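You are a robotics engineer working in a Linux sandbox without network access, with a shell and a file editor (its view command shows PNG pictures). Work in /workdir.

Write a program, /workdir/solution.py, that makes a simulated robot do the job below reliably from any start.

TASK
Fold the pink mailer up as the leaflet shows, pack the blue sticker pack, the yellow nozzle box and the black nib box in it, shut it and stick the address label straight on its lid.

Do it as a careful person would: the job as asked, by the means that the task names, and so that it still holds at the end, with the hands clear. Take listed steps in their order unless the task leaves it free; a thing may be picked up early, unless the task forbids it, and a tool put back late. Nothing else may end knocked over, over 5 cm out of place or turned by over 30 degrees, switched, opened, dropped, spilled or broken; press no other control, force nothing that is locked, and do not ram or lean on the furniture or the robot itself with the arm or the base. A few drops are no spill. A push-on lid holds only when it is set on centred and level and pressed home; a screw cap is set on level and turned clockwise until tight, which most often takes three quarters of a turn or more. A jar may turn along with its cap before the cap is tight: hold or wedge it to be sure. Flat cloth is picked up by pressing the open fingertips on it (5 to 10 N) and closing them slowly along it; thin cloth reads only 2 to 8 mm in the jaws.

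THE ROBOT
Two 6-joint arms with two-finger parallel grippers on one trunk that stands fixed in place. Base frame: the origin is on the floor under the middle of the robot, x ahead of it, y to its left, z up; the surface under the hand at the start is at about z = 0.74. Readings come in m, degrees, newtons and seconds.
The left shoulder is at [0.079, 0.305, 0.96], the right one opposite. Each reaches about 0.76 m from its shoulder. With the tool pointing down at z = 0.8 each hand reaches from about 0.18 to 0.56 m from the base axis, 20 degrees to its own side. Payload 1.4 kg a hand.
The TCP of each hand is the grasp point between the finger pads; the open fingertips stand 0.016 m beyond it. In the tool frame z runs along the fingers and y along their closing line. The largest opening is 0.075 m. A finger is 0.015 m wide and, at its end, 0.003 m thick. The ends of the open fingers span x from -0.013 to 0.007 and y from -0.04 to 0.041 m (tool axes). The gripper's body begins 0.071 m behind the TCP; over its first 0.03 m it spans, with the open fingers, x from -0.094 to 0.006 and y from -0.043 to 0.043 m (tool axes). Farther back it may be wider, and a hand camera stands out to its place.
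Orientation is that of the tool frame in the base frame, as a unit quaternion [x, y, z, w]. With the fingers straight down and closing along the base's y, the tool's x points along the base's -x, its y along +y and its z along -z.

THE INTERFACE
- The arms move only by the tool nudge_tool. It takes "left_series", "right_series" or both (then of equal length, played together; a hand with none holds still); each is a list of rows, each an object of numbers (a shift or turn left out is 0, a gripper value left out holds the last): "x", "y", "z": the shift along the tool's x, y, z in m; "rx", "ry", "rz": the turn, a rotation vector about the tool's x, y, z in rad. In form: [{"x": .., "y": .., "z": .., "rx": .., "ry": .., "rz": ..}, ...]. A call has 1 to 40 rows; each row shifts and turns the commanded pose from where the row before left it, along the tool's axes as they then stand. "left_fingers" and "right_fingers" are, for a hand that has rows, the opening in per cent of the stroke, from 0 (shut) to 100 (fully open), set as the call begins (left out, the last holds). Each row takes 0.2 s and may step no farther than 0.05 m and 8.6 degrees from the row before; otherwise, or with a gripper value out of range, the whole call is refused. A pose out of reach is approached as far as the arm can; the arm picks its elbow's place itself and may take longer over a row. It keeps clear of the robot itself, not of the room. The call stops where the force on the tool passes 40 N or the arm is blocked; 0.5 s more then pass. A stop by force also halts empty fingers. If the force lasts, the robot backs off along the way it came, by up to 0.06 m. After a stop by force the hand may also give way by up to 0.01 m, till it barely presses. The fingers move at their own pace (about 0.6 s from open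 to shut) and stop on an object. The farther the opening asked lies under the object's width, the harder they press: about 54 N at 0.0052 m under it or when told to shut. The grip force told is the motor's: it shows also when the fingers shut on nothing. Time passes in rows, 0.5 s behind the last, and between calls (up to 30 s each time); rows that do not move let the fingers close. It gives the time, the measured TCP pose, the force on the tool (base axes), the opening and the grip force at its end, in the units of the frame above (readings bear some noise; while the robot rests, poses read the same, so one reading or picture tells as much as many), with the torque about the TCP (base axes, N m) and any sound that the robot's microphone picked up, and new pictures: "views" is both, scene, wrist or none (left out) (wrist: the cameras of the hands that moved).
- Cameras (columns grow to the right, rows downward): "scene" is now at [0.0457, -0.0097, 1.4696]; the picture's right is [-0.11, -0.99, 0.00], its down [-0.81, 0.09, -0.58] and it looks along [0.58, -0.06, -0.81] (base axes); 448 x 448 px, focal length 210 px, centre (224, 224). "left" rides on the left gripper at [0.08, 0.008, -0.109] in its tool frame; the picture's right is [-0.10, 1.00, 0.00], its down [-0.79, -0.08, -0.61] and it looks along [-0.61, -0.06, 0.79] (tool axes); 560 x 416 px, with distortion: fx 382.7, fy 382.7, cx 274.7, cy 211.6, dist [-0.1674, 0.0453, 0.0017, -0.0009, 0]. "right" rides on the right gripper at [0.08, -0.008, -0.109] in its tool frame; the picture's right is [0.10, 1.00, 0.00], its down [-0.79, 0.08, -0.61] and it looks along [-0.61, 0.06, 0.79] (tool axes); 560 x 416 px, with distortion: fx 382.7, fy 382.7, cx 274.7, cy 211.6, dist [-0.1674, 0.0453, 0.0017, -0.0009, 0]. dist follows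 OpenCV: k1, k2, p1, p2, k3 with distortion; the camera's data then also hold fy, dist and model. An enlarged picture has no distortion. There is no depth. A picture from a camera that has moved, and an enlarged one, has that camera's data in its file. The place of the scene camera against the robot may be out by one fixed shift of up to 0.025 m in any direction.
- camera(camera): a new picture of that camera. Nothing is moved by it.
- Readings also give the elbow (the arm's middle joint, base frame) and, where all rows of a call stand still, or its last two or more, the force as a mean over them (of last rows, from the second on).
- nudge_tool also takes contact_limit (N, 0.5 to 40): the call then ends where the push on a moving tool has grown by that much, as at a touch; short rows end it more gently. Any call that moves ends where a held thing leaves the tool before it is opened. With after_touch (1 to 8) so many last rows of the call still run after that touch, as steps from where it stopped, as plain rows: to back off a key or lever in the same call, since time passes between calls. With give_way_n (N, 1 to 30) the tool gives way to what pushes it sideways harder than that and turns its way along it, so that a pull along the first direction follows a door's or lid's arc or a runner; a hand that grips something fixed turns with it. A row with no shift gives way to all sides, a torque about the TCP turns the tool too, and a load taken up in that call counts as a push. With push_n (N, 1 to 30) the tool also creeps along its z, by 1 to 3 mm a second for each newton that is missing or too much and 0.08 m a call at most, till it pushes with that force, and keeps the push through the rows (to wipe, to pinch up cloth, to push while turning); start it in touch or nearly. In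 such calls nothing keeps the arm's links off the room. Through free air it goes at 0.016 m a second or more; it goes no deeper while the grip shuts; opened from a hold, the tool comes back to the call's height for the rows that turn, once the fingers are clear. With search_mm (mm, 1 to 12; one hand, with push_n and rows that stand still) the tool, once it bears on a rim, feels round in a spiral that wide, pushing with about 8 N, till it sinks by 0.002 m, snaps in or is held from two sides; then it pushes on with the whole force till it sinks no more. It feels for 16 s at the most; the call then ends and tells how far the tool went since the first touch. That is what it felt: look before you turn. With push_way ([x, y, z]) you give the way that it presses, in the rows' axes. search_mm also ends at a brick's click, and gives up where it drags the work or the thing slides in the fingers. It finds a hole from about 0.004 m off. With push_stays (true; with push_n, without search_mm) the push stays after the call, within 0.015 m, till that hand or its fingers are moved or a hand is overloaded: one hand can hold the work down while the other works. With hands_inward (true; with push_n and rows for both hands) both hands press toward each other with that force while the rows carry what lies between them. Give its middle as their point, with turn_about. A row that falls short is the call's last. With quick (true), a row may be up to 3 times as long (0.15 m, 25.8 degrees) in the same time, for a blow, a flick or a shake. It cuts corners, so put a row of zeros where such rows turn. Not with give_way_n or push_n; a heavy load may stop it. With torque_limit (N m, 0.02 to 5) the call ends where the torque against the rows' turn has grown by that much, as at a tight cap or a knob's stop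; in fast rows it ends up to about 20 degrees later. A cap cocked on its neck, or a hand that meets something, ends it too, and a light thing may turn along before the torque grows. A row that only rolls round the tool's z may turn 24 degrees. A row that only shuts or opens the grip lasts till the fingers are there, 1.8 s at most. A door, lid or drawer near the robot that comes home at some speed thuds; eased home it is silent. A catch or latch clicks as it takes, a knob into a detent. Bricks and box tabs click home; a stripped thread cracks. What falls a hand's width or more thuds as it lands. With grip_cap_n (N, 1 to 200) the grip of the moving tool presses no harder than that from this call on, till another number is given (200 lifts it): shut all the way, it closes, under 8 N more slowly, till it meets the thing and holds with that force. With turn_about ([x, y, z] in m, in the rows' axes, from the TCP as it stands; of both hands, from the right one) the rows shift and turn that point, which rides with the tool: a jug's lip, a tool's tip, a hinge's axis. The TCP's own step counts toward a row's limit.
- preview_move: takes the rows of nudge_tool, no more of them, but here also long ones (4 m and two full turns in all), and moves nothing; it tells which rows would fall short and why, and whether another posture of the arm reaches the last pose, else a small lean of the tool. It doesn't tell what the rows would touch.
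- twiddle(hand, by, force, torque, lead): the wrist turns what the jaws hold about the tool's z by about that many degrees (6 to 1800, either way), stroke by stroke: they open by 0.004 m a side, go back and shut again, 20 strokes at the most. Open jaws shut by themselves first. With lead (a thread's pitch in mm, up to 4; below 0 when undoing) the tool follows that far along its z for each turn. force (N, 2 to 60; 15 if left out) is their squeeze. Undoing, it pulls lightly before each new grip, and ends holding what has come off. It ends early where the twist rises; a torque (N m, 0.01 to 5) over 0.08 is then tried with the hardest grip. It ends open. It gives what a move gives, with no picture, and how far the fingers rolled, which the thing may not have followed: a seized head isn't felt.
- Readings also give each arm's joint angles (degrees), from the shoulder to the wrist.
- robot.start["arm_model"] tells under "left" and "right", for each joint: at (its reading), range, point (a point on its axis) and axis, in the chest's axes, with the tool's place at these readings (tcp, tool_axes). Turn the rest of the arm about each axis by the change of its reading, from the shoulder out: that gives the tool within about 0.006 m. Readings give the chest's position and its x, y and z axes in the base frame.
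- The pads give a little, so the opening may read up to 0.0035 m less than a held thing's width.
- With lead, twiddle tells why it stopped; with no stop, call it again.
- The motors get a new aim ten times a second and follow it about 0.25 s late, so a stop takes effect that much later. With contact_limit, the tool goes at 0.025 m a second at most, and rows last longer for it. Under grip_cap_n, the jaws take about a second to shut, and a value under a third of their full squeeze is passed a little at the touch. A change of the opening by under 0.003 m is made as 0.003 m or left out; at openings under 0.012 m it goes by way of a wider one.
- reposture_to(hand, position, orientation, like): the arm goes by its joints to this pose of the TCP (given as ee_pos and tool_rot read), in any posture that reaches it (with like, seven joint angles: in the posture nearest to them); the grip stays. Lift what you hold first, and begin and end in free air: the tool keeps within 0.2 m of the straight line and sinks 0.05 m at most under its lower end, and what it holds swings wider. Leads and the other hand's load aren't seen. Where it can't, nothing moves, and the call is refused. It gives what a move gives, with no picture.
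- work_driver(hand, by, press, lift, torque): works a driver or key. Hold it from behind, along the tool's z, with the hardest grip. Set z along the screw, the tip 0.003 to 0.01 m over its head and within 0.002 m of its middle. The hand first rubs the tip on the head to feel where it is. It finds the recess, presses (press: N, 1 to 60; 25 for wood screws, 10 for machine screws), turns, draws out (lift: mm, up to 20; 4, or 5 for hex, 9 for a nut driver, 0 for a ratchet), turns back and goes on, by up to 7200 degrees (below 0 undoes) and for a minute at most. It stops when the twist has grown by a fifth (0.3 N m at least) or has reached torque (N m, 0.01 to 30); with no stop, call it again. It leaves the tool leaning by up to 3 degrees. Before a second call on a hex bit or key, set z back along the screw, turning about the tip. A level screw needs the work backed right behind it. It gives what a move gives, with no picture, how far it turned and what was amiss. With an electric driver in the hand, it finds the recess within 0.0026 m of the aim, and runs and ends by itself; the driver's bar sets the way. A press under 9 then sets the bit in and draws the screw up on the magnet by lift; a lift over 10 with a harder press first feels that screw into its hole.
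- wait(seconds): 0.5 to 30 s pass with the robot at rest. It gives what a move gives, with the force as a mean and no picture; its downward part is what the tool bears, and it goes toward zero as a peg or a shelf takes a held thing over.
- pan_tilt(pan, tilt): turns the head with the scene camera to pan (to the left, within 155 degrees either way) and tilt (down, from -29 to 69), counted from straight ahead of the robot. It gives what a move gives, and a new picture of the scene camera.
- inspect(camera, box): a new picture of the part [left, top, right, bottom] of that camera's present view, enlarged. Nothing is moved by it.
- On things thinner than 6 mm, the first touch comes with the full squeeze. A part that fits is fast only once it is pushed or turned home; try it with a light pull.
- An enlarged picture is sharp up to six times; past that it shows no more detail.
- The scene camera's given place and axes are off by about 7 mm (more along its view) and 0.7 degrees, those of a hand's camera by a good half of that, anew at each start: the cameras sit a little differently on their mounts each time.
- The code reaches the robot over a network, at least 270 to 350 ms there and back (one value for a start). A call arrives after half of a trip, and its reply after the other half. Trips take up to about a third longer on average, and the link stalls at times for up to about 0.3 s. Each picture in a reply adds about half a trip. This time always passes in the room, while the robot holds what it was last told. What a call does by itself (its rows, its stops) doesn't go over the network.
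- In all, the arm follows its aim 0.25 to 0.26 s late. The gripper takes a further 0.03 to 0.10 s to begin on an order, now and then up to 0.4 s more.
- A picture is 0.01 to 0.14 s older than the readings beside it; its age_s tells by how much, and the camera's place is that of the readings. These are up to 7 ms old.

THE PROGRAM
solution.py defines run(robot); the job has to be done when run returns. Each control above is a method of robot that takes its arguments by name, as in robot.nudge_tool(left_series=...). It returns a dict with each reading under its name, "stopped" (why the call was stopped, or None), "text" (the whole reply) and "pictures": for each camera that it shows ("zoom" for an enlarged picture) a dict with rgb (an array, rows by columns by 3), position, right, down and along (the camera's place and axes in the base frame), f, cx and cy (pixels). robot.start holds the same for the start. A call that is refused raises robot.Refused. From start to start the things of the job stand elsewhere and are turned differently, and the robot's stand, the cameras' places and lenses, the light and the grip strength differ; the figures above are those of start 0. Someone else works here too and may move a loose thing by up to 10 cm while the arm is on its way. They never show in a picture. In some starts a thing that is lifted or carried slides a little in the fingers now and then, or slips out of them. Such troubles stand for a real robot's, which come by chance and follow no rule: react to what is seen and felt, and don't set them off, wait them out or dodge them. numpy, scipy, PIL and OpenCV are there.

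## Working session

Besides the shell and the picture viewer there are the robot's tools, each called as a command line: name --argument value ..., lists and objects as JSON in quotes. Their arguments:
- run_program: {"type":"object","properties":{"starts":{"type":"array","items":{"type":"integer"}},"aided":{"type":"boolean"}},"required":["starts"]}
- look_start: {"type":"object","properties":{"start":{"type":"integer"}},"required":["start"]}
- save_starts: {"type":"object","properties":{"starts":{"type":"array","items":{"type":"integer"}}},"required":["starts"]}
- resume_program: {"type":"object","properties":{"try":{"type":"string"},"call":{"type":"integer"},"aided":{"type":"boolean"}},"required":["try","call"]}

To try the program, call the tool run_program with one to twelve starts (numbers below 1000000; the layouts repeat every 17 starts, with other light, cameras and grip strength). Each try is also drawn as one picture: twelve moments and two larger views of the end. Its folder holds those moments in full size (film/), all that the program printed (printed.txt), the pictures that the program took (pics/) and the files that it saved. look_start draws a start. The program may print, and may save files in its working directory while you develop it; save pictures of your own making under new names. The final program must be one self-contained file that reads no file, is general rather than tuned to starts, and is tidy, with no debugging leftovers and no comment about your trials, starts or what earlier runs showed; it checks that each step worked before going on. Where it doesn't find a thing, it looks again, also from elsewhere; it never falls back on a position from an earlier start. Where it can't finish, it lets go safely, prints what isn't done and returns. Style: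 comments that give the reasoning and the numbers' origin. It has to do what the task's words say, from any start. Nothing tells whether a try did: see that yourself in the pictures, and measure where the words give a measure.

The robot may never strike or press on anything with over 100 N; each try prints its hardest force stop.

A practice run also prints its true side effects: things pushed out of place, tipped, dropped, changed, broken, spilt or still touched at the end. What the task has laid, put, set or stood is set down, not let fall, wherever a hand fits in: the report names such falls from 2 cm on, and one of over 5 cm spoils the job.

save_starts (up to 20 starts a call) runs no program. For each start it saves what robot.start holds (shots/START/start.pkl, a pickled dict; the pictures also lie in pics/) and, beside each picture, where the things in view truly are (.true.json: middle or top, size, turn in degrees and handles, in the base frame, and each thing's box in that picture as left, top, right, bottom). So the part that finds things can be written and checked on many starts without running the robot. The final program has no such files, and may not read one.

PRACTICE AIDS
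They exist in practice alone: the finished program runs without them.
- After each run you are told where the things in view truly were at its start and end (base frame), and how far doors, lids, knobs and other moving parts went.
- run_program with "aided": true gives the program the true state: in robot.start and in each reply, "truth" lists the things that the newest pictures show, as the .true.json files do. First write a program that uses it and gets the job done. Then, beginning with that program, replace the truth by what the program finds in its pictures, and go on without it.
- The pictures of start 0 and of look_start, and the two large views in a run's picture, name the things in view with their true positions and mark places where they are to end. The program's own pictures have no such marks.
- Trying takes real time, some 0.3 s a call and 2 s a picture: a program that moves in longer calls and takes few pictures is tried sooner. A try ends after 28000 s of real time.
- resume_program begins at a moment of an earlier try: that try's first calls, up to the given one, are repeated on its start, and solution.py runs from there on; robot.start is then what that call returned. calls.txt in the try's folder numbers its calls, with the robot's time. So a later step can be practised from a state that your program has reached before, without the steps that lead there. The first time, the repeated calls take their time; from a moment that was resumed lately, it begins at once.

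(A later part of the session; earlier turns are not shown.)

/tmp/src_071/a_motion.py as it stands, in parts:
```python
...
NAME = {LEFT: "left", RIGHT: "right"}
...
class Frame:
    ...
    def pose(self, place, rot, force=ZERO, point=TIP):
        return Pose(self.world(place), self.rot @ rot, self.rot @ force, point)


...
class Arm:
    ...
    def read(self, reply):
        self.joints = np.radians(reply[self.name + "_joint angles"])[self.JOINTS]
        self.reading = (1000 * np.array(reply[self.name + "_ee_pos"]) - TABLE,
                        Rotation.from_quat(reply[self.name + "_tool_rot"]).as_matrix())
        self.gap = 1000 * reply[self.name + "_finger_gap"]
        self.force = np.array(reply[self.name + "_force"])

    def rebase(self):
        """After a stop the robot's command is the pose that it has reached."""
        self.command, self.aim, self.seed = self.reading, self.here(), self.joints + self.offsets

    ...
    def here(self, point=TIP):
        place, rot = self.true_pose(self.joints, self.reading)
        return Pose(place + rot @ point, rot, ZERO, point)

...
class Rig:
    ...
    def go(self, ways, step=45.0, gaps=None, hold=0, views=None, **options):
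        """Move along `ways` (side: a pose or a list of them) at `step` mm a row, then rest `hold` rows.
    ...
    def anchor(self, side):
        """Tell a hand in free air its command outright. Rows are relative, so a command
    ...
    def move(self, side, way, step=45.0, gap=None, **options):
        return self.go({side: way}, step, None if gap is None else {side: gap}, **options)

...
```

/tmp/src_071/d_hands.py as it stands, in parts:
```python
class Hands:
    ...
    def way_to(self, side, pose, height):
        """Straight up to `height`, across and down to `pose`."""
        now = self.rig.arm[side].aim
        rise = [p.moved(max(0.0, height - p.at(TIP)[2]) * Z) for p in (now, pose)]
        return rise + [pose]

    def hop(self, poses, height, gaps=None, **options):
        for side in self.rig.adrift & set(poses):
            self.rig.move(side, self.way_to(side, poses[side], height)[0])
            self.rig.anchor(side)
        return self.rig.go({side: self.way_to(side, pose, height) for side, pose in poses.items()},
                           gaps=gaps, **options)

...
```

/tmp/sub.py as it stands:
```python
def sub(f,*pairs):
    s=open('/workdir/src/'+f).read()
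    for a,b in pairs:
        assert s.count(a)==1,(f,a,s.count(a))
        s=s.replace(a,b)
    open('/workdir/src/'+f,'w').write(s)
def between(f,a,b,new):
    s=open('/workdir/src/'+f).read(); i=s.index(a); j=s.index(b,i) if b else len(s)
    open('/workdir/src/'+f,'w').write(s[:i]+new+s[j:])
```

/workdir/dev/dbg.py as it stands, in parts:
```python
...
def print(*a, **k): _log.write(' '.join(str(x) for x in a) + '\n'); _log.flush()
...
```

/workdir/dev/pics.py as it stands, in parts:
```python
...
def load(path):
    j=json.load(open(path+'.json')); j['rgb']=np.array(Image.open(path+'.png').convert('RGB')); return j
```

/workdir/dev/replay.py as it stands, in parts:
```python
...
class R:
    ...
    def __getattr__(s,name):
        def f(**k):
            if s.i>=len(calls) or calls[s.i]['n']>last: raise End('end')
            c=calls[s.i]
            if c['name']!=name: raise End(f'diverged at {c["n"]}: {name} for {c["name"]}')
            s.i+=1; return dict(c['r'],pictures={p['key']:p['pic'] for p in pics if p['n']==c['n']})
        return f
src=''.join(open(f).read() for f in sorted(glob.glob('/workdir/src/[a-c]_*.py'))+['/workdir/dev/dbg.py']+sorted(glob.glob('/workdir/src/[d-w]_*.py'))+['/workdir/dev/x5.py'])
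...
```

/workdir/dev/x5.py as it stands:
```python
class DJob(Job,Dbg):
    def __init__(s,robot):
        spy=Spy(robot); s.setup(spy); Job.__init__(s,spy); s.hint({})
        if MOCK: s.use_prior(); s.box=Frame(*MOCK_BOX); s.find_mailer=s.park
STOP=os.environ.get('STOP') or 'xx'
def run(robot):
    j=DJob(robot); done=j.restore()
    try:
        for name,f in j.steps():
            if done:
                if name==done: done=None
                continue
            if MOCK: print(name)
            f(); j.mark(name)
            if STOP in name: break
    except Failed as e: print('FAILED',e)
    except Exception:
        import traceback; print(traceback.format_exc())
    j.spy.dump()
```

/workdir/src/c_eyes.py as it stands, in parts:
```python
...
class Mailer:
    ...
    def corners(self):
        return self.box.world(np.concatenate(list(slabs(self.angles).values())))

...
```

View /workdir/runs/073_start254/film.png

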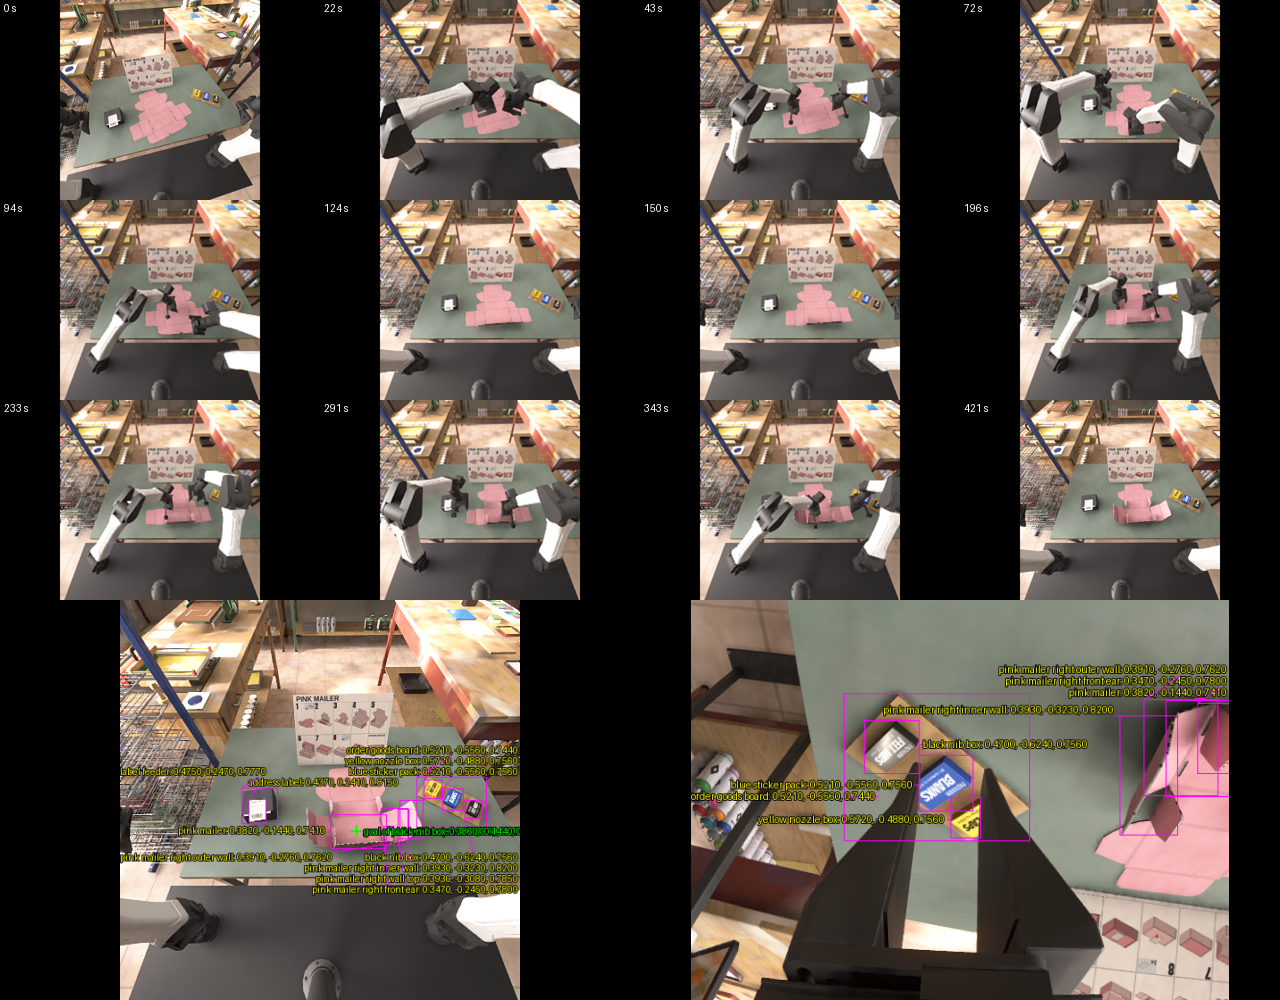

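```bash
cd /workdir; cat dev/cl.py; python3 dev/cl.py 073_start254 136 149; sed -n '/^class Pose/,$p' src/a_motion.py
```

```text
import pickle,sys,glob,numpy as np
np.set_printoptions(precision=1,suppress=True,linewidth=200)
d=glob.glob('/workdir/runs/'+sys.argv[1]+'*')[0]; a,b=int(sys.argv[2]),int(sys.argv[3])
for c in pickle.load(open(d+'/calls.pkl','rb')):
    if a<=c['n']<=b and c['name']=='nudge_tool':
        r=c['r']; k=c['k']
        for sd in ('left','right'):
            if sd+'_series' in k:
                print(c['n'],'t%.1f'%r['t'],sd[0],len(k[sd+'_series']),'rows ask',round(k.get(sd+'_fingers',-1.3)*.75),k.get('grip_cap_n',''),'pos',1000*np.array(r[sd+'_ee_pos'])-[0,0,740],'F',np.array(r[sd+'_force']),'gap %.1f'%(1000*r[sd+'_finger_gap']),'G',r[sd+'_gripper_force'],'q',np.array(r[sd+'_joint angles'])[[0,1,3,4,5,6]].round(),(r['stopped'] or '')[:60])
136 t365.1 l 17 rows ask 36  pos [441.2 -29.2 143.7] F [-1.2  0.9  0.8] gap 36.0 G 0.2 q [40. 70. 16. 87. 96. 40.] 
136 t365.1 r 17 rows ask 36  pos [ 489.1 -233.5  151. ] F [-8.  -1.  -0.9] gap 36.0 G 0.1 q [ 9. 39. 71. 60. 91.  2.] 
137 t366.7 r 4 rows ask -1  pos [ 493.5 -232.7  106.3] F [0.  0.  1.3] gap 36.0 G 0.1 q [ 9. 43. 76. 52. 91.  2.] 
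138 t368.6 r 4 rows ask 0 200 pos [ 493.2 -232.7  105.8] F [ 1.9  0.7 -0.4] gap 0.0 G 41.9 q [ 9. 43. 76. 52. 91.  2.] 
139 t370.3 l 2 rows ask -1  pos [446.7 -33.1 147.4] F [ 4.9 -3.8 -0.6] gap 36.0 G 0.1 q [40. 67. 21. 83. 96. 41.] 
139 t370.3 r 2 rows ask -1  pos [ 493.7 -233.4  153.7] F [-1.7  0.3 -1.2] gap 0.0 G 41.7 q [ 9. 41. 68. 62. 91.  3.] 
140 t372.2 l 4 rows ask 61  pos [446.2 -32.8 145.7] F [ 2.2 -1.8  0.8] gap 61.0 G 0.1 q [40. 67. 22. 83. 96. 41.] 
140 t372.2 r 4 rows ask 25  pos [ 494.4 -233.5  154.3] F [-1.9 -0.2 -0.8] gap 25.0 G 0.0 q [ 9. 41. 68. 62. 91.  3.] 
141 t374.1 l 5 rows ask -1  pos [463.8 -53.  230.6] F [-3.   2.7 -2.5] gap 61.0 G 0.0 q [40. 53. 30. 73. 96. 41.] 
141 t374.1 r 5 rows ask -1  pos [ 492.7 -232.9  243.6] F [-7.7 -1.5 -3.5] gap 25.0 G 0.1 q [ 9. 42. 45. 83. 91.  2.] 
142 t375.2 l 1 rows ask -1  pos [464.7 -53.4 232.2] F [-1.4  2.5 -2.1] gap 61.0 G 0.1 q [40. 53. 30. 73. 96. 41.] 
144 t380.6 l 17 rows ask -1  pos [232.7 518.3 240.2] F [-1.6 -1.9 -1.5] gap 61.0 G 0.1 q [-47.  -1. 105.  67.  87. -47.] 
144 t380.6 r 17 rows ask -1  pos [ 250.5 -530.2  301.7] F [ 1.1 -1.1  1.8] gap 25.0 G 0.0 q [-44.  -1.  92.  74.  91. -48.] 
146 t387.4 l 17 rows ask 36  pos [440.9 -33.2 110.8] F [ 4.6 -4.5  0.6] gap 35.5 G 0.0 q [40. 65. 33. 75. 96. 41.] 
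146 t387.4 r 17 rows ask 36  pos [ 487.4 -234.4  151.9] F [-0.9  0.8  0.5] gap 36.0 G 0.1 q [ 9. 39. 72. 60. 91.  2.] 
147 t389.0 r 4 rows ask -1  pos [ 492.5 -233.6  107.2] F [-0.2 -1.2  2.3] gap 36.0 G 0.1 q [ 9. 42. 76. 52. 91.  2.] 
148 t391.3 r 4 rows ask 0 200 pos [ 492.6 -233.3  107. ] F [-0.5  0.2  0.8] gap 0.0 G 41.7 q [ 9. 42. 76. 52. 91.  2.] 
149 t392.6 l 2 rows ask -1  pos [440.8 -32.9 110.3] F [-1.2 -0.2 -0.5] gap 35.5 G 0.1 q [40. 65. 33. 75. 96. 41.] 
149 t392.6 r 2 rows ask -1  pos [ 493.3 -233.6  152.8] F [-6.  -1.  -1.4] gap 0.0 G 42.0 q [ 9. 40. 69. 62. 91.  2.] 
class Pose:
    """The tool's `point` at `place`, turned by `rot` and pushing with `force`, in the world frame."""

    def __init__(self, place, rot, force=ZERO, point=TIP):
        self.place, self.rot, self.force, self.point = place, rot, force, point

    def at(self, point):
        return self.place + self.rot @ (point - self.point)

    def moved(self, shift=ZERO, force=ZERO):
        return Pose(self.place + shift, self.rot, force, self.point)

    def toward(self, other, share):
        start = self.at(other.point)
        return Pose(start + share * (other.place - start),
                    spin(share * unspin(other.rot @ self.rot.T)) @ self.rot,
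                    self.force + share * (other.force - self.force), other.point)


class Arm:
    """One arm: its kinematics, how it truly stands against its readings, and its last command."""

    JOINTS = [0, 1, 3, 4, 5, 6]         # the third of the seven listed joints is fixed
    # N mm per radian, measured by pressing on the table. Commanding the deflection that a force
    # causes lets a soft arm push with a known force and keep its fingertip in place.
    STIFFNESS = 1000 * vec(270, 430, 270, 18, 18, 11)

    def __init__(self, start, side):
        self.name = NAME[side]
        model = start["arm_model"][self.name]
        chest, axes = 1000 * np.array(start["chest position"]) - TABLE, np.array(start["chest axes"])
        self.home = np.radians(model["at"])[self.JOINTS]
        self.low, self.high = np.radians(model["range"])[self.JOINTS].T
        self.points = 1000 * np.array(model["point"])[self.JOINTS] @ axes + chest
        self.axes = np.array(model["axis"])[self.JOINTS] @ axes
        self.axes /= np.linalg.norm(self.axes, axis=1, keepdims=True)
        self.tcp = 1000 * np.array(model["tcp"]) @ axes + chest
        self.rot = spin(unspin((np.array(model["tool_axes"]) @ axes).T))
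        self.offsets = np.zeros(6)      # true joint angles less the read ones
        self.shift = np.zeros(3)        # true place of the shoulder less the modelled one
        self.mount = np.zeros(6)        # the hand camera's error on its mount: shift, rotation vector
        self.longer = 0.0               # how much lower the fingertips touch than the camera showed
        self.read(start)
        self.rebase()

    def read(self, reply):
        self.joints = np.radians(reply[self.name + "_joint angles"])[self.JOINTS]
        self.reading = (1000 * np.array(reply[self.name + "_ee_pos"]) - TABLE,
                        Rotation.from_quat(reply[self.name + "_tool_rot"]).as_matrix())
        self.gap = 1000 * reply[self.name + "_finger_gap"]
        self.force = np.array(reply[self.name + "_force"])

    def rebase(self):
        """After a stop the robot's command is the pose that it has reached."""
        self.command, self.aim, self.seed = self.reading, self.here(), self.joints + self.offsets

    def chain(self, joints):
        """The TCP, the tool's rotation, and a point and the axis of each joint."""
        rot, shift, points, axes = np.eye(3), ZERO, np.empty((6, 3)), np.empty((6, 3))
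        for i in range(6):
            points[i], axes[i] = rot @ self.points[i] + shift, rot @ self.axes[i]
            step = spin(axes[i] * (joints[i] - self.home[i]))
            rot, shift = step @ rot, step @ (shift - points[i]) + points[i]
        return rot @ self.tcp + shift, rot @ self.rot, points, axes

    def true_pose(self, joints, reading):
        """The read pose, corrected by what the joint offsets do to the model."""
        place, rot = self.chain(joints)[:2]
        true_place, true_rot = self.chain(joints + self.offsets)[:2]
        return reading[0] + true_place - place + self.shift, true_rot @ rot.T @ reading[1]

    def here(self, point=TIP):
        place, rot = self.true_pose(self.joints, self.reading)
        return Pose(place + rot @ point, rot, ZERO, point)

    def lengthen(self, error):
        self.longer, self.shift = self.longer + error, self.shift - error * Z
        self.aim = self.aim.moved(-error * Z, self.aim.force)

    def solve(self, pose, seed=None, margin=1.0):
        """True joint angles for a pose, `margin` degrees inside their limits, and the miss in mm."""
        joints = self.seed if seed is None else seed
        target, room = pose.at(ZERO) - self.shift, np.radians(margin)
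        for _ in range(40):
            place, rot, points, axes = self.chain(joints)
            error = np.r_[target - place, 200 * unspin(pose.rot @ rot.T)]
            if np.linalg.norm(error) < 0.02:
                break
            jacobian = np.r_[cross(axes, place - points).T, 200 * axes.T]
            step = jacobian.T @ np.linalg.solve(jacobian @ jacobian.T + 50 * np.eye(6), error)
            joints = np.clip(joints + step / max(1, np.abs(step).max() / 0.4),
                             self.low + self.offsets + room, self.high + self.offsets - room)
        return joints, np.linalg.norm(error)

    def order(self, pose):
        """The pose to command, in the robot's own terms, so that the tool truly gets to `pose`."""
        self.seed, self.miss = self.solve(pose)
        if self.miss > 1:               # at a joint's limit the search can stray; start it afresh
            self.seed, self.miss = min((self.seed, self.miss), self.solve(pose, self.home), key=lambda found: found[1])
        points, axes = self.chain(self.seed)[2:]
        bend = cross(axes, pose.place - self.shift - points) @ pose.force / self.STIFFNESS
        return self.chain(np.clip(self.seed - self.offsets + bend, self.low + 0.01, self.high - 0.01))[:2]


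def as_series(rows):
    return [dict(zip(("x", "y", "z", "rx", "ry", "rz"), map(float, row))) for row in rows]


class Rig:
    """Both arms and the cameras, moved through lists of poses."""

    def __init__(self, robot):
        self.robot = robot
        self.arm = {side: Arm(robot.start, side) for side in NAME}
        self.reply = robot.start
        self.heard = ""
        self.adrift = set()             # hands whose command is only roughly known since a stop
        self.slack = {}                 # holds that a stop has undone, to be taken up before the next move

    def take(self, reply):
        self.reply = reply
        self.heard += reply["text"]
        for arm in self.arm.values():
            arm.read(reply)
        return reply

    def rows(self, ways, step):
        """Commands for each hand along its way; the hands reach their n-th poses together."""
        commands = {side: [self.arm[side].command] for side in ways}
        for i in range(max(map(len, ways.values()))):
            legs = {side: (self.arm[side].aim, way[min(i, len(way) - 1)]) for side, way in ways.items()}
            count = 1
            for a, b in legs.values():
                length = max(np.linalg.norm(b.at(p) - a.at(p)) for p in (ZERO, b.point))
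                angle = np.degrees(np.linalg.norm(unspin(b.rot @ a.rot.T)))
                # Forces are ramped by 5 N a row, so that the arm does not ring.
                count = max(count, length / step, angle / 7.5, np.linalg.norm(b.force - a.force) / 5)
            count = int(np.ceil(count - 1e-6))
            for k in range(1, count + 1):
                for side, (a, b) in legs.items():
                    commands[side].append(self.arm[side].order(a.toward(b, k / count)))
                    self.arm[side].aim = b
        rows = {side: [] for side in ways}
        for k in range(len(commands[side]) - 1):
            legs = {side: (*c[k], c[k + 1][0] - c[k][0], unspin(c[k][1].T @ c[k + 1][1]))
                    for side, c in commands.items()}
            # A row may step 50 mm and 8.6 degrees (0.15 rad) at most.
            parts = int(max(max(np.linalg.norm(d) / 49, np.linalg.norm(w) / 0.147)
                            for _, _, d, w in legs.values())) + 1
            for side, (_, rot, shift, twist) in legs.items():
                for j in range(parts):
                    local = (rot @ spin(twist * j / parts)).T @ shift / 1000
                    rows[side].append(np.r_[local, twist] / parts)
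        return rows

    def go(self, ways, step=45.0, gaps=None, hold=0, views=None, **options):
        """Move along `ways` (side: a pose or a list of them) at `step` mm a row, then rest `hold` rows.

        `gaps` (side: opening) are set as the move begins. Returns whether the move ran to its end.
        """
        slack, self.slack = {side: pose for side, pose in self.slack.items() if side not in ways}, {}
        if slack:
            self.go(slack)
        ways = {side: way if isinstance(way, list) else [way] for side, way in ways.items()}
        rows = {side: r + [np.zeros(6)] * hold for side, r in self.rows(ways, step).items()}
        total = len(next(iter(rows.values())))
        for first in range(0, total, 40):
            call = dict(options, views=views) if views and first + 40 >= total else dict(options)
            for side, series in rows.items():
                arm, series = self.arm[side], series[first:first + 40]
                call[arm.name + "_series"] = as_series(series)
                if gaps and side in gaps:
                    call[arm.name + "_fingers"] = float(np.clip(100 * gaps[side] / OPEN, 0, 100))
                for row in series:
                    place, rot = arm.command
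                    arm.command = place + rot @ (1000 * row[:3]), rot @ spin(row[3:])
            reply = self.take(self.robot.nudge_tool(**call))
            short = [side for side in NAME if reply["stopped"] or NAME[side] + " hand out of reach" in reply["text"]]
            for side in short:
                if side not in ways and self.arm[side].aim.force.any():
                    self.slack[side] = self.arm[side].aim
                self.arm[side].rebase()
                self.adrift.add(side)
            if short:
                return False
        return True

    def anchor(self, side):
        """Tell a hand in free air its command outright. Rows are relative, so a command
        that a stop has turned by 3 degrees would be 20 mm out at the end of a long move."""
        arm = self.arm[side]
        place, rot = arm.command
        with suppress(self.robot.Refused):
            self.take(self.robot.reposture_to(hand=arm.name, position=((place + TABLE) / 1000).tolist(),
                                              orientation=Rotation.from_matrix(rot).as_quat().tolist(),
                                              like=self.reply[arm.name + "_joint angles"]))
            self.adrift.discard(side)

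    def reaches(self, side, way):
        """Whether the robot, which also minds its own body, could take a hand along a way."""
        arm = self.arm[side]
        seed, commands = arm.seed, [arm.command]
        for a, b in zip([arm.aim] + way, way):
            commands += [arm.order(a.toward(b, share)) for share in (0.25, 0.5, 0.75, 1)]
        arm.seed = seed
        rows = [np.r_[rot.T @ (next_place - place) / 1000, unspin(rot.T @ next_rot)]
                for (place, rot), (next_place, next_rot) in zip(commands, commands[1:])]
        return "short" not in self.robot.preview_move(**{arm.name + "_series": as_series(rows)})["text"]

    def move(self, side, way, step=45.0, gap=None, **options):
        return self.go({side: way}, step, None if gap is None else {side: gap}, **options)

    def grip(self, side, gap, hold=3, **options):
        """Set the opening without moving. Returns the opening reached."""
        self.move(side, self.arm[side].aim, gap=gap, hold=hold, **options)
        return self.arm[side].gap
```

```bash
cd /workdir; python3 - <<'E'
import pickle,glob,numpy as np
for d in sorted(glob.glob('runs/0[67]*/calls.pkl')):
    for c in pickle.load(open(d,'rb')):
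        t=c['r']['text']
        if 'out of reach' in t and c['name']=='nudge_tool':
            print(d,c['n'],{k:len(v) for k,v in c['k'].items() if 'series' in k},c['r']['stopped'],[l for l in t.split('\n') if not l.startswith(('left_','right_','chest','head','t:'))])
E
grep -n "hop(\|way_to(" src/*.py | cut -c1-140
```

```text
runs/063_start35/calls.pkl 219 {'right_series': 8} None ["right hand out of reach, approached as far as the arm can: row 3 (row 3: the arm would meet the robot's body; short by 0.01 m and 0.0 degrees)", "right joints allow a turn about the tool's z of: [120.0, 0.0]"]
runs/063_start35/calls.pkl 229 {'right_series': 8} None ["right hand out of reach, approached as far as the arm can: row 3 (row 3: the arm would meet the robot's body; short by 0.011 m and 0.0 degrees)", "right joints allow a turn about the tool's z of: [130.0, 0.0]"]
runs/063_start35/calls.pkl 239 {'right_series': 8} None ["right hand out of reach, approached as far as the arm can: row 3 (row 3: the arm would meet the robot's body; short by 0.011 m and 0.0 degrees)", "right joints allow a turn about the tool's z of: [130.0, 0.0]"]
runs/063_start35/calls.pkl 249 {'right_series': 8} None ["right hand out of reach, approached as far as the arm can: row 3 (row 3: the arm would meet the robot's body; short by 0.011 m and 0.0 degrees)", "right joints allow a turn about the tool's z of: [130.0, 0.0]"]
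runs/063_start35/calls.pkl 259 {'right_series': 8} None ["right hand out of reach, approached as far as the arm can: row 3 (row 3: the arm would meet the robot's body; short by 0.012 m and 0.0 degrees)", "right joints allow a turn about the tool's z of: [120.0, 0.0]"]
runs/063_start35/calls.pkl 269 {'right_series': 8} None ["right hand out of reach, approached as far as the arm can: row 3 (row 3: the arm would meet the robot's body; short by 0.011 m and 0.0 degrees)", "right joints allow a turn about the tool's z of: [130.0, 0.0]"]
runs/067_start35/calls.pkl 230 {'right_series': 8} None ["right hand out of reach, approached as far as the arm can: row 3 (row 3: the arm would meet the robot's body; short by 0.003 m and 0.0 degrees)", "right joints allow a turn about the tool's z of: [120.0, 0.0]"]
runs/070_start209/calls.pkl 215 {'right_series': 3} None ["right hand out of reach, approached as far as the arm can: row 1 (row 1: the arm can't take that pose from this posture; short by 0.0 m and 3.0 degrees)", "right joints allow a turn about the tool's z of: [70.0, -20.0]"]
runs/070_start209/calls.pkl 307 {'right_series': 15} None ["right hand out of reach, approached as far as the arm can: row 12 (row 12: the arm would meet the robot's body; short by 0.01 m and 0.0 degrees)", "right joints allow a turn about the tool's z of: [0.0, -160.0]", 'stops so far: 1, the hardest at 61 N']
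runs/070_start209/calls.pkl 308 {'right_series': 6} None ["right hand out of reach, approached as far as the arm can: row 1 (row 1: the arm would meet the robot's body; short by 0.006 m and 1.0 degrees)", "right joints allow a turn about the tool's z of: [0.0, -160.0]", 'stops so far: 1, the hardest at 61 N']
runs/070_start209/calls.pkl 331 {'right_series': 12} None ["right hand out of reach, approached as far as the arm can: row 8 (row 8: the arm would meet the robot's body; short by 0.008 m and 0.0 degrees)", "right joints allow a turn about the tool's z of: [0.0, 0.0]", 'stops so far: 5, the hardest at 61 N']
runs/070_start209/calls.pkl 332 {'right_series': 6} None ["right hand out of reach, approached as far as the arm can: row 1 (row 1: the arm would meet the robot's body; short by 0.006 m and 1.0 degrees)", "right joints allow a turn about the tool's z of: [0.0, 0.0]", 'stops so far: 5, the hardest at 61 N']
runs/070_start209/calls.pkl 344 {'right_series': 12} None ["right hand out of reach, approached as far as the arm can: row 7 (row 7: the arm would meet the robot's body; short by 0.006 m and 0.0 degrees)", "right joints allow a turn about the tool's z of: [0.0, 0.0]", 'stops so far: 6, the hardest at 61 N']
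runs/070_start209/calls.pkl 345 {'right_series': 6} None ["right hand out of reach, approached as far as the arm can: row 1 (row 1: the arm would meet the robot's body; short by 0.004 m and 1.0 degrees)", "right joints allow a turn about the tool's z of: [0.0, 0.0]", 'stops so far: 6, the hardest at 61 N']
runs/070_start209/calls.pkl 357 {'right_series': 12} None ["right hand out of reach, approached as far as the arm can: row 7 (row 7: the arm would meet the robot's body; short by 0.007 m and 0.0 degrees)", "right joints allow a turn about the tool's z of: [0.0, 0.0]", 'stops so far: 8, the hardest at 61 N']
runs/070_start209/calls.pkl 358 {'right_series': 6} None ["right hand out of reach, approached as far as the arm can: row 1 (row 1: the arm would meet the robot's body; short by 0.005 m and 1.0 degrees)", "right joints allow a turn about the tool's z of: [0.0, 0.0]", 'stops so far: 8, the hardest at 61 N']
runs/073_start254/calls.pkl 136 {'right_series': 17, 'left_series': 17} None ['left hand out of reach, approached as far as the arm can: row 15 (row 15: joint 4 at its end (1 is at the shoulder); short by 0.004 m and 0.0 degrees)', "left joints allow a turn about the tool's z of: [0.0, -70.0]", "right joints allow a turn about the tool's z of: [120.0, -120.0]"]
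src/d_hands.py:14:    def way_to(self, side, pose, height):
src/d_hands.py:20:    def hop(self, poses, height, gaps=None, **options):
src/d_hands.py:22:            self.rig.move(side, self.way_to(side, poses[side], height)[0])
src/d_hands.py:24:        return self.rig.go({side: self.way_to(side, pose, height) for side, pose in poses.items()},
src/d_hands.py:44:        work, hold = self.way_to(side, pose, height), self.way_to(-side, self.at((*place, 14), rot), height)
src/e_seeing.py:38:            self.hop(away, 120)
src/e_seeing.py:48:            self.hop({side: Pose(place, tool(-U))}, 300, {side: OPEN}, hold=1, views="wrist")
src/f_fold.py:100:        self.hop({s: Pose(p[0] + 10 * Z, rot[s]) for s, p in spots.items()}, 110, {LEFT: 0, RIGHT: 0})
src/f_fold.py:154:        self.hop({side: self.at(far + 8 * Z, rot, ZERO, point), -side: idle}, 60, {side: OPEN, -side: 0}, hold=1)
src/f_fold.py:201:        self.rig.go({-side: self.way_to(-side, self.at((-side * 68, -64, 50), hold), 110),
src/f_fold.py:202:                     side: self.way_to(side, self.at((side * 123, -92, 42), rot, ZERO, finger(rot, V, 52)), 110)},
src/f_fold.py:251:        self.hop({hand: on_ear(hand, slant, start, 45) for hand, slant, start, _ in grips[:2]},
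src/f_fold.py:288:            self.hop({side: inner(1.5, 140, -62, 20)}, 135, {side: 44})
src/g_pack.py:99:            self.hop({RIGHT: place.moved(100 * Z)}, 140, hold=1)
src/g_pack.py:106:            self.hop({RIGHT: gate}, 140)
src/h_lid.py:87:        self.rig.go({side: self.way_to(side, on_tuck(opening, tuck, 14, 0, 14), 262), -side: [aside] * 3},
src/h_lid.py:131:        self.hop({side: self.at(places[0], rot)}, 170, {side: 30})
src/i_label.py:39:        self.hop({LEFT: at(-45, 135, wide)}, 160, {LEFT: wide}, hold=1, views="wrist")
src/i_label.py:74:        self.rig.go({LEFT: self.way_to(LEFT, holding(6, 92), 175), RIGHT: [dab(0, 55, 0, 200)] * 3}, gaps={RIGHT: 0})
```

```bash
cd /workdir; python3 - <<'E'
exec(open('/tmp/sub.py').read())
between('a_motion.py',"            short = [side for side in NAME if reply","    def anchor(",'''            if reply["stopped"] or "hand out of reach" in reply["text"]:
                # Either ends the call for both hands. A stop also resets the command of a hand that stood still.
                for side in NAME if reply["stopped"] else ways:
                    if side not in ways and self.arm[side].aim.force.any():
                        self.slack[side] = self.arm[side].aim
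                    self.arm[side].rebase()
                    self.adrift.add(side)
                rest = {} if reply["stopped"] else self.past_corner(ways)
                return bool(rest) and self.go(rest, step, gaps, hold, views, **options)
        return True

    def past_corner(self, ways):
        """What is left of the ways, if the hands have only just fallen short of one of their corners."""
        count = max(map(len, ways.values()))
        ways = {side: way + way[-1:] * (count - len(way)) for side, way in ways.items()}
        misses = np.max([[np.linalg.norm(self.arm[side].here(pose.point).place - pose.place) for pose in way]
                         for side, way in ways.items()], 0)
        after = misses.argmin() + 1
        return {side: way[after:] for side, way in ways.items()} if misses.min() < 45 and after < count else {}

''')
sub('d_hands.py',("""        for side in self.rig.adrift & set(poses):
            self.rig.move(side, self.way_to(side, poses[side], height)[0])
            self.rig.anchor(side)
""","""        for side, pose in poses.items():
            arm = self.rig.arm[side]
            # A free arm sags by 10 mm at most; farther off, its command is not what it is taken to be.
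            strayed = np.linalg.norm(arm.reading[0] - arm.command[0]) > 20 and not arm.aim.force.any()
            if strayed or side in self.rig.adrift:
                self.rig.move(side, self.way_to(side, pose, height)[0])
                self.rig.anchor(side)
"""))
E
./b.sh x5; Q=1 python3 dev/mock.py 16 378,-151,2 | tail -22;  grep -n "== " runs/073_start254/log.txt | tail -2; cat src/g_pack.py src/i_label.py
```

```text
longer 0.0 0.0
fold the front wall
fold the left front ear
fold the right front ear
fold the left back ear
  top -miss=-5(l)
fold the right back ear
raise the left side
raise the right side
lock the side walls
  ear held -miss=-5(l)
pack the goods
fold the right wing
fold the left wing
fold the tuck
shut the lid
    lid 90.0 46 90.0 [  0.   25.9 234.3] [  0.   28.1 234.3]
stick the label on
   soft [ -0.  -21.9  86.8] -21.882917236212553 86.8298245314679 2.5 [ 0.8 -0.3  0.8] 0.1
   hard [ -0.  -21.9  86.8] 2.5 [ 0.8 -0.3  0.8] 0.1
see that the lid has stayed shut
time 664
81:== raise the left side: call 118 t=312
93:== raise the right side: call 135 t=359


# Where each thing is to lie across the box. They end 8 mm apart, which leaves room
# for a fingertip, and clear of where the lid's wings come down.
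BERTHS = {"blue sticker pack": -52, "yellow nozzle box": 6, "black nib box": 58}
LEAN = 24                               # leaning less, the hand's body meets the upright lid; more, the front wall


def way_up(thing):
    """Close to the robot the way up from a thing slants forward, past the robot's mounting plate."""
    return Z + np.clip((330 - thing.origin[0]) / 250, 0, 0.4) * U


class Packing(Folding):
    """Putting the goods into the open mailer."""

    def grasp_for(self, thing, base, width):
        """A pose that takes a thing across its width, or None if it is out of reach."""
        arm = self.rig.arm[RIGHT]
        # The hand leans along the thing: away from the mailer, or away from the robot where that is close.
        away = -V if thing.origin[0] > 280 else U
        for roll in (0, 5, -5):
            for camera in sorted((thing.rot[:, 1], -thing.rot[:, 1]), key=lambda way: -way @ away):
                height = base + 5 + abs(sin(roll)) * width / 2
                pose = Pose(thing.origin + 16 * camera + height * Z, turn(camera, roll) @ tool(camera, (camera, LEAN)))
                # The hand's own camera may yet move the aim by some 12 mm, toward the robot's body too.
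                way = [pose.moved(75 * way_up(thing)), pose.moved(28 * Z), pose.moved(-3 * Z), pose.moved(-12 * U)]
                # With the elbow bent by less than 35 degrees the forearm swings for seconds after a move.
                solved = (arm.solve(p, arm.home, 3) for p in way)
                easy = all(miss < 1 and joints[2] > np.radians(35) for joints, miss in solved)
                if easy and self.rig.reaches(RIGHT, way):
                    return pose
        return None

    def slide_thing(self, thing, base, size):
        """Slide a thing under both fingertips to where it can be taken: toward the shoulder, or away if too close."""
        arm = self.rig.arm[RIGHT]
        way = thing.rot[:, 0] * np.sign(thing.rot[:, 0] @ (arm.points[0] - thing.origin))
        way, rot, gap = (way, tool(way, (way, 38)), 36) if thing.origin[0] > 330 else (U, tool(-U, (U, 20)), 24)
        length = 42 + next((d for d in range(5, 85, 10)
                            if self.grasp_for(Frame(*(thing.origin + d * way)[:2], thing.yaw), base, size[1])), 85)
        top = Pose(thing.origin + (base + size[2]) * Z, rot, ZERO, TIP - 6 * np.sign(rot[2, 0]) * U)
        self.rig.move(RIGHT, [top.moved(70 * way_up(thing)), top.moved(15 * Z)], gap=gap)
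        self.rig.move(RIGHT, top.moved(force=-6 * Z), 5, hold=2)
        self.st('on top', RIGHT) #dbg
        top = top.moved((arm.here(top.point).place - top.place)[2] * Z)
        self.rig.move(RIGHT, [top.moved(d * way, 2 * way - 5 * Z) for d in (0, length)], 10)
        self.st('drawn', RIGHT) #dbg
        # It may have pushed a neighbour along. Going 30 mm back makes room for a finger between them.
        self.rig.move(RIGHT, [top.moved(d * way, -2 * way - 5 * Z) for d in (length, length - 30)], 10)
        self.st('back', RIGHT) #dbg
        end = arm.here(top.point)
        self.rig.move(RIGHT, [end.moved(force=-3 * Z), end, end.moved(50 * way_up(thing))], 15)
        if MOCK: self.places[[k for k, f in self.places.items() if f is thing][0]] = Frame(*(thing.origin + (length - 30) * way)[:2], thing.yaw) #dbg

    def take_up(self, name):
        """Close the right hand on a thing. Returns the hand's pose and its way up, or None if it holds nothing."""
        arm, size = self.rig.arm[RIGHT], GOODS[name]
        thing, base = self.find_thing(name)
        pose, up, wide = self.grasp_for(thing, base, size[1]), way_up(thing), min(OPEN, size[1] + 24)
        if pose is None:
            return self.slide_thing(thing, base, size)
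        self.rig.move(RIGHT, pose.moved(75 * up), gap=wide)
        self.rig.move(RIGHT, pose.moved(60 * up), 10, hold=3, views="wrist")
        seen, score = self.spot(*self.hand_views(), name.split()[0], size, base, thing, 25) if not MOCK else (thing, 1)
        self.found(name, seen, score) #dbg
        # With glare on it, the black box scores 0.3 to 0.5, and the fit strays along it toward its darker end.
        if score < 0.2:
            return None
        shift = thing.local(seen.origin) * (1, score > 0.7, 0)
        swing = turn(Z, seen.yaw - thing.yaw)
        pose = Pose(thing.world(shift) + swing @ (pose.place - thing.origin), swing @ pose.rot)
        # A finger that lands on top of something stays 16 mm too high.
        if self.rig.move(RIGHT, [pose.moved(28 * Z), pose], 12, hold=1) and arm.here().place[2] < pose.place[2] + 8:
            if abs(self.rig.grip(RIGHT, 0, hold=4, grip_cap_n=25) - size[1]) < 6 or MOCK:
                self.st('held', RIGHT) #dbg
                return pose, up
            self.rig.grip(RIGHT, wide, hold=2)
        self.st('missed', RIGHT) #dbg
        self.rig.move(RIGHT, [arm.aim.moved(25 * Z), arm.aim.moved(60 * up)], 25)
        return None

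    def carry_in(self, name):
        arm, width, u, taken = self.rig.arm[RIGHT], GOODS[name][1], BERTHS[name], self.take_up(name)
        if taken is None:
            return

        def held():
            return arm.gap > width - 6 or MOCK
        # A thing that turns in the fingers hangs 55 mm under them, so they cross the 74 mm wall at 140 mm.
        pose, up = taken
        gate = self.at((235, -35, 140), tool(-V, (-V, LEAN)))
        self.rig.move(RIGHT, [pose.moved(25 * Z), pose.moved(70 * up), gate], 35, hold=1)
        self.glance()
        # The outer finger thickens upward: near a side wall the hand leans inward to clear the wall's top.
        tilt, away = 10 * round(u / 55), 105 * Z
        place = self.at((u, -12, CARD + 5 + abs(sin(tilt)) * width / 2), tool(-V, (-V, LEAN), (-U, tilt)))
        if held():
            self.hop({RIGHT: place.moved(100 * Z)}, 140, hold=1)
            self.st('over', RIGHT) #dbg
        if held():
            self.rig.move(RIGHT, [place.moved(15 * Z), place.moved(-1 * Z)], 12, hold=1, contact_limit=18)
            self.st('down', RIGHT) #dbg
        if held() and arm.here().place[2] > place.place[2] + 22:
            # Something is in the way. Rather than let the thing fall, take it back to where it lay.
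            self.hop({RIGHT: gate}, 140)
            self.rig.move(RIGHT, pose.moved(70 * up), 35)
            self.rig.move(RIGHT, [pose.moved(25 * Z), pose], 12, contact_limit=18)
            away = 60 * up
        self.rig.grip(RIGHT, width + 6, hold=2)
        self.rig.move(RIGHT, [arm.aim.moved(25 * Z), arm.aim.moved(away)], 25)
        if MOCK: self.mock_in.add(name) #dbg

    def inside(self, name):
        """Whether a thing lies on the mailer's floor, by the last look at the mailer."""
        if MOCK: return name in self.mock_in #dbg
        thing, score = find_block(self.view, name.split()[0], GOODS[name], CARD, self.box.origin - (30, 85, 0),
                                  self.box.origin + (30, 85, 0), self.box.yaw + np.arange(-90, 90, 6), 2.0)
        self.found(name, thing, score) #dbg
        # Print on the other things scores up to 0.3.
        return score > 0.42 or (abs(self.box.local(self.places[name].origin)) < (100, 64, 1)).all()

    def pack(self):
        for name in GOODS:
            self.achieve(f"the {name} is not packed", lambda: self.inside(name), lambda: self.carry_in(name), tries=6)


LID_TOP = 74.0
LABEL_U = 18.0                          # the leaflet shows the label this far right of the lid's middle


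def aside(skew):
    """A skewed hand takes the label near its corner, so that the broad part of the finger stands clear of it."""
    return min(18, 1.5 * skew)


class Labelling(Shutting):
    """Step 8 of the leaflet."""

    def label_grasp(self, label):
        """The hand's lean toward the robot and its skew against the label: the least that the wrist's roll allows."""
        arm = self.rig.arm[LEFT]
        for skew in range(0, 41, 2):
            for lean in (35, 29, 23, 18):
                pose = label.pose(vec(0, -33, 75), turn(Z, skew) @ tool(-U, (-V, lean)))
                # The wrist, 200 mm up the fingers, has to stay in front of the robot's mounting plate.
                if pose.at(-184 * Z)[0] > 175 and arm.solve(pose, arm.home, 3)[1] < 1:
                    return lean, skew
        raise Failed("the label is out of reach")

    def peel_label(self):
        """One finger lifts the label's free end from below, then the other closes on it."""
        label = self.find_label()
        lean, skew = self.label_grasp(label)
        rot, wide = turn(Z, skew) @ tool(-U, (-V, lean)), min(OPEN, 31 / sin(lean))

        def at(v, z, gap):
            return label.pose(vec(aside(skew), v, z), rot, ZERO, finger(rot, -V, gap))

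        def seen():
            frame, score = self.spot(*self.hand_views(), "white", LABEL, FEEDER, label, 20) if not MOCK else (label, 1.0 * (self.rig.arm[LEFT].gap > 9))
            self.found('address label', frame, score) #dbg
            return frame if score > 0.3 else None
        self.hop({LEFT: at(-45, 135, wide)}, 160, {LEFT: wide}, hold=1, views="wrist")
        label = seen()
        if label is None:
            return None
        self.rig.move(LEFT, at(-62, 100, wide), 20)
        # The upper finger passes 8 mm over the label. The lower one's slanting face stops 6 mm short of the label's end
        # and meets it going straight up: pushed along its length, the label would slide back onto the feeder.
        low = FEEDER + 8 - wide * sin(lean)
        short = min(-37, -51 - (30 - aside(skew)) * sin(skew) + (FEEDER - low) * sin(lean) / cos(lean))
        self.rig.move(LEFT, [at(-55, low, wide), at(short, low, wide)], 6, hold=1)
        # The free third of the label bends up at the feeder's edge, 15 mm short of its middle, and stays flat itself.
        # Jaws that shut beside that plane jerk the whole arm over to it; so they shut on it, and slowly.
        v, z = -15 - 12 * sin(lean), FEEDER + 12 * cos(lean) + 2
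        self.rig.move(LEFT, [at(-37, 70, wide), at(-34, 81, wide), at(v, z, wide)], 4, hold=1)
        for gap in np.linspace(wide, 0, 1 + int(wide / 13))[1:]:
            self.rig.move(LEFT, at(v, z, gap), gap=gap, hold=3, grip_cap_n=6)
        print('   soft', label.local(self.rig.arm[LEFT].here().place), v, z, self.rig.arm[LEFT].gap, self.rig.arm[LEFT].force, self.rig.reply['left_gripper_force']) #dbg
        for cap in (15, 200):
            self.rig.grip(LEFT, 0, grip_cap_n=cap)
        print('   hard', label.local(self.rig.arm[LEFT].here().place), self.rig.arm[LEFT].gap, self.rig.arm[LEFT].force, self.rig.reply['left_gripper_force']) #dbg
        self.rig.move(LEFT, at(-15, 120, 0), 5)
        self.rig.move(LEFT, at(-10, 175, 0), 8, hold=1, views="wrist")
        self.st('peeled', LEFT); self.goods('address label') #dbg
        return None if seen() else skew

    def stick_label(self, skew):
        """The label hangs straight from the fingers. Its far end lands first and the rest is rolled down behind it."""
        # A label that was taken askew keeps three quarters of the skew in the fingers.
        rot, thumb = turn(Z, 0.77 * skew) @ tool(-U, (-V, 35)), tool(turn(Z, -20) @ U, (U, 43), (V, 15))

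        def holding(v, z, gap=0):
            return self.at((LABEL_U + aside(skew), v, LID_TOP + z), rot, ZERO, finger(rot, -V, gap))

        def dab(v, z, force=0, u=LABEL_U):
            return self.at((u, v, LID_TOP + z), thumb, -force * Z, TIP + 6 * U)
        self.rig.go({LEFT: self.way_to(LEFT, holding(6, 92), 175), RIGHT: [dab(0, 55, 0, 200)] * 3}, gaps={RIGHT: 0})
        self.rig.move(LEFT, holding(6, 59), 6, hold=2)
        self.rig.move(LEFT, [holding(v, z) for v, z in ((-7, 43), (-15, 31), (-20, 17), (-22, 10))], 5, hold=1)
        self.st('laid', LEFT); self.goods('address label') #dbg
        # The glue clings to the lower finger, so the other hand keeps the lid down and the box in place meanwhile.
        self.rig.move(RIGHT, [dab(45, 30, 0, 110), dab(45, 12, 0, 82)], 30)
        self.rig.move(RIGHT, [dab(45, 0, 0, 82), dab(45, 0, 14, 82)], 6, hold=1)
        self.st('held', LEFT, RIGHT); self.goods('address label') #dbg
        self.rig.move(LEFT, holding(-23, 11, 16), gap=16, hold=2)
        self.insist(LEFT, holding(-62, 12, 16), 5)
        self.st('open', LEFT, RIGHT); self.goods('address label') #dbg
        self.rig.move(LEFT, [holding(-62, 35, 16), self.at((-200, -30, 170), rot)], 25)
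        self.st('left', RIGHT); self.goods('address label') #dbg
        self.rig.move(RIGHT, [dab(45, 0, 0, 82), dab(45, 12, 0, 82)]
                      + [dab(v, z, force) for v in range(36, -37, -12) for z, force in ((10, 0), (0, 9), (10, 0))], 8)
        self.rig.move(RIGHT, dab(-36, 70))
        self.st('stuck', RIGHT); self.goods('address label') #dbg

    def label_lid(self):
        for _ in range(4):
            skew = self.peel_label()
            if skew is not None:
                break
            self.rig.grip(LEFT, 40)
        else:
            raise Failed("the label does not come off the feeder")
        self.glance()
        self.stick_label(skew)
        self.look("lid")
        if MOCK: return #dbg
        wanted = Frame(*self.box.world(LABEL_U * U)[:2], self.box.yaw)
        label, score = self.spot(self.view, "white", LABEL, LID_TOP, wanted, 25)
        self.found('address label', label, score) #dbg
        if score < 0.4 or abs(label.yaw - self.box.yaw) > 8:
            raise Failed("the label is not straight on the lid")
```

```bash
cd /workdir; cat > /tmp/rp2.py <<'E'
s=open('/workdir/dev/replay.py').read()
s=s.replace("            c=calls[s.i]\n","            c=calls[s.i]\n            if c['n']>=136 and name=='nudge_tool':\n                import numpy as np; print(c['n'],{a:(len(b),(1000*np.sum([list(x.values())[:3] for x in b],0)).round().tolist()) for a,b in k.items() if 'series' in a})\n")
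exec(s)
E
python3 /tmp/rp2.py 073_start254 138 | tail
```

```text
136 {'right_series': (17, [-236.0, 286.0, 163.0]), 'left_series': (17, [-184.0, -557.0, 133.0])}
137 {'right_series': (2, [10.0, 1.0, 48.0]), 'left_series': (2, [5.0, -4.0, 33.0])}
138 {'right_series': (4, [3.0, 0.0, 45.0])}
end
/tmp/replay_073_start254/log.txt
```

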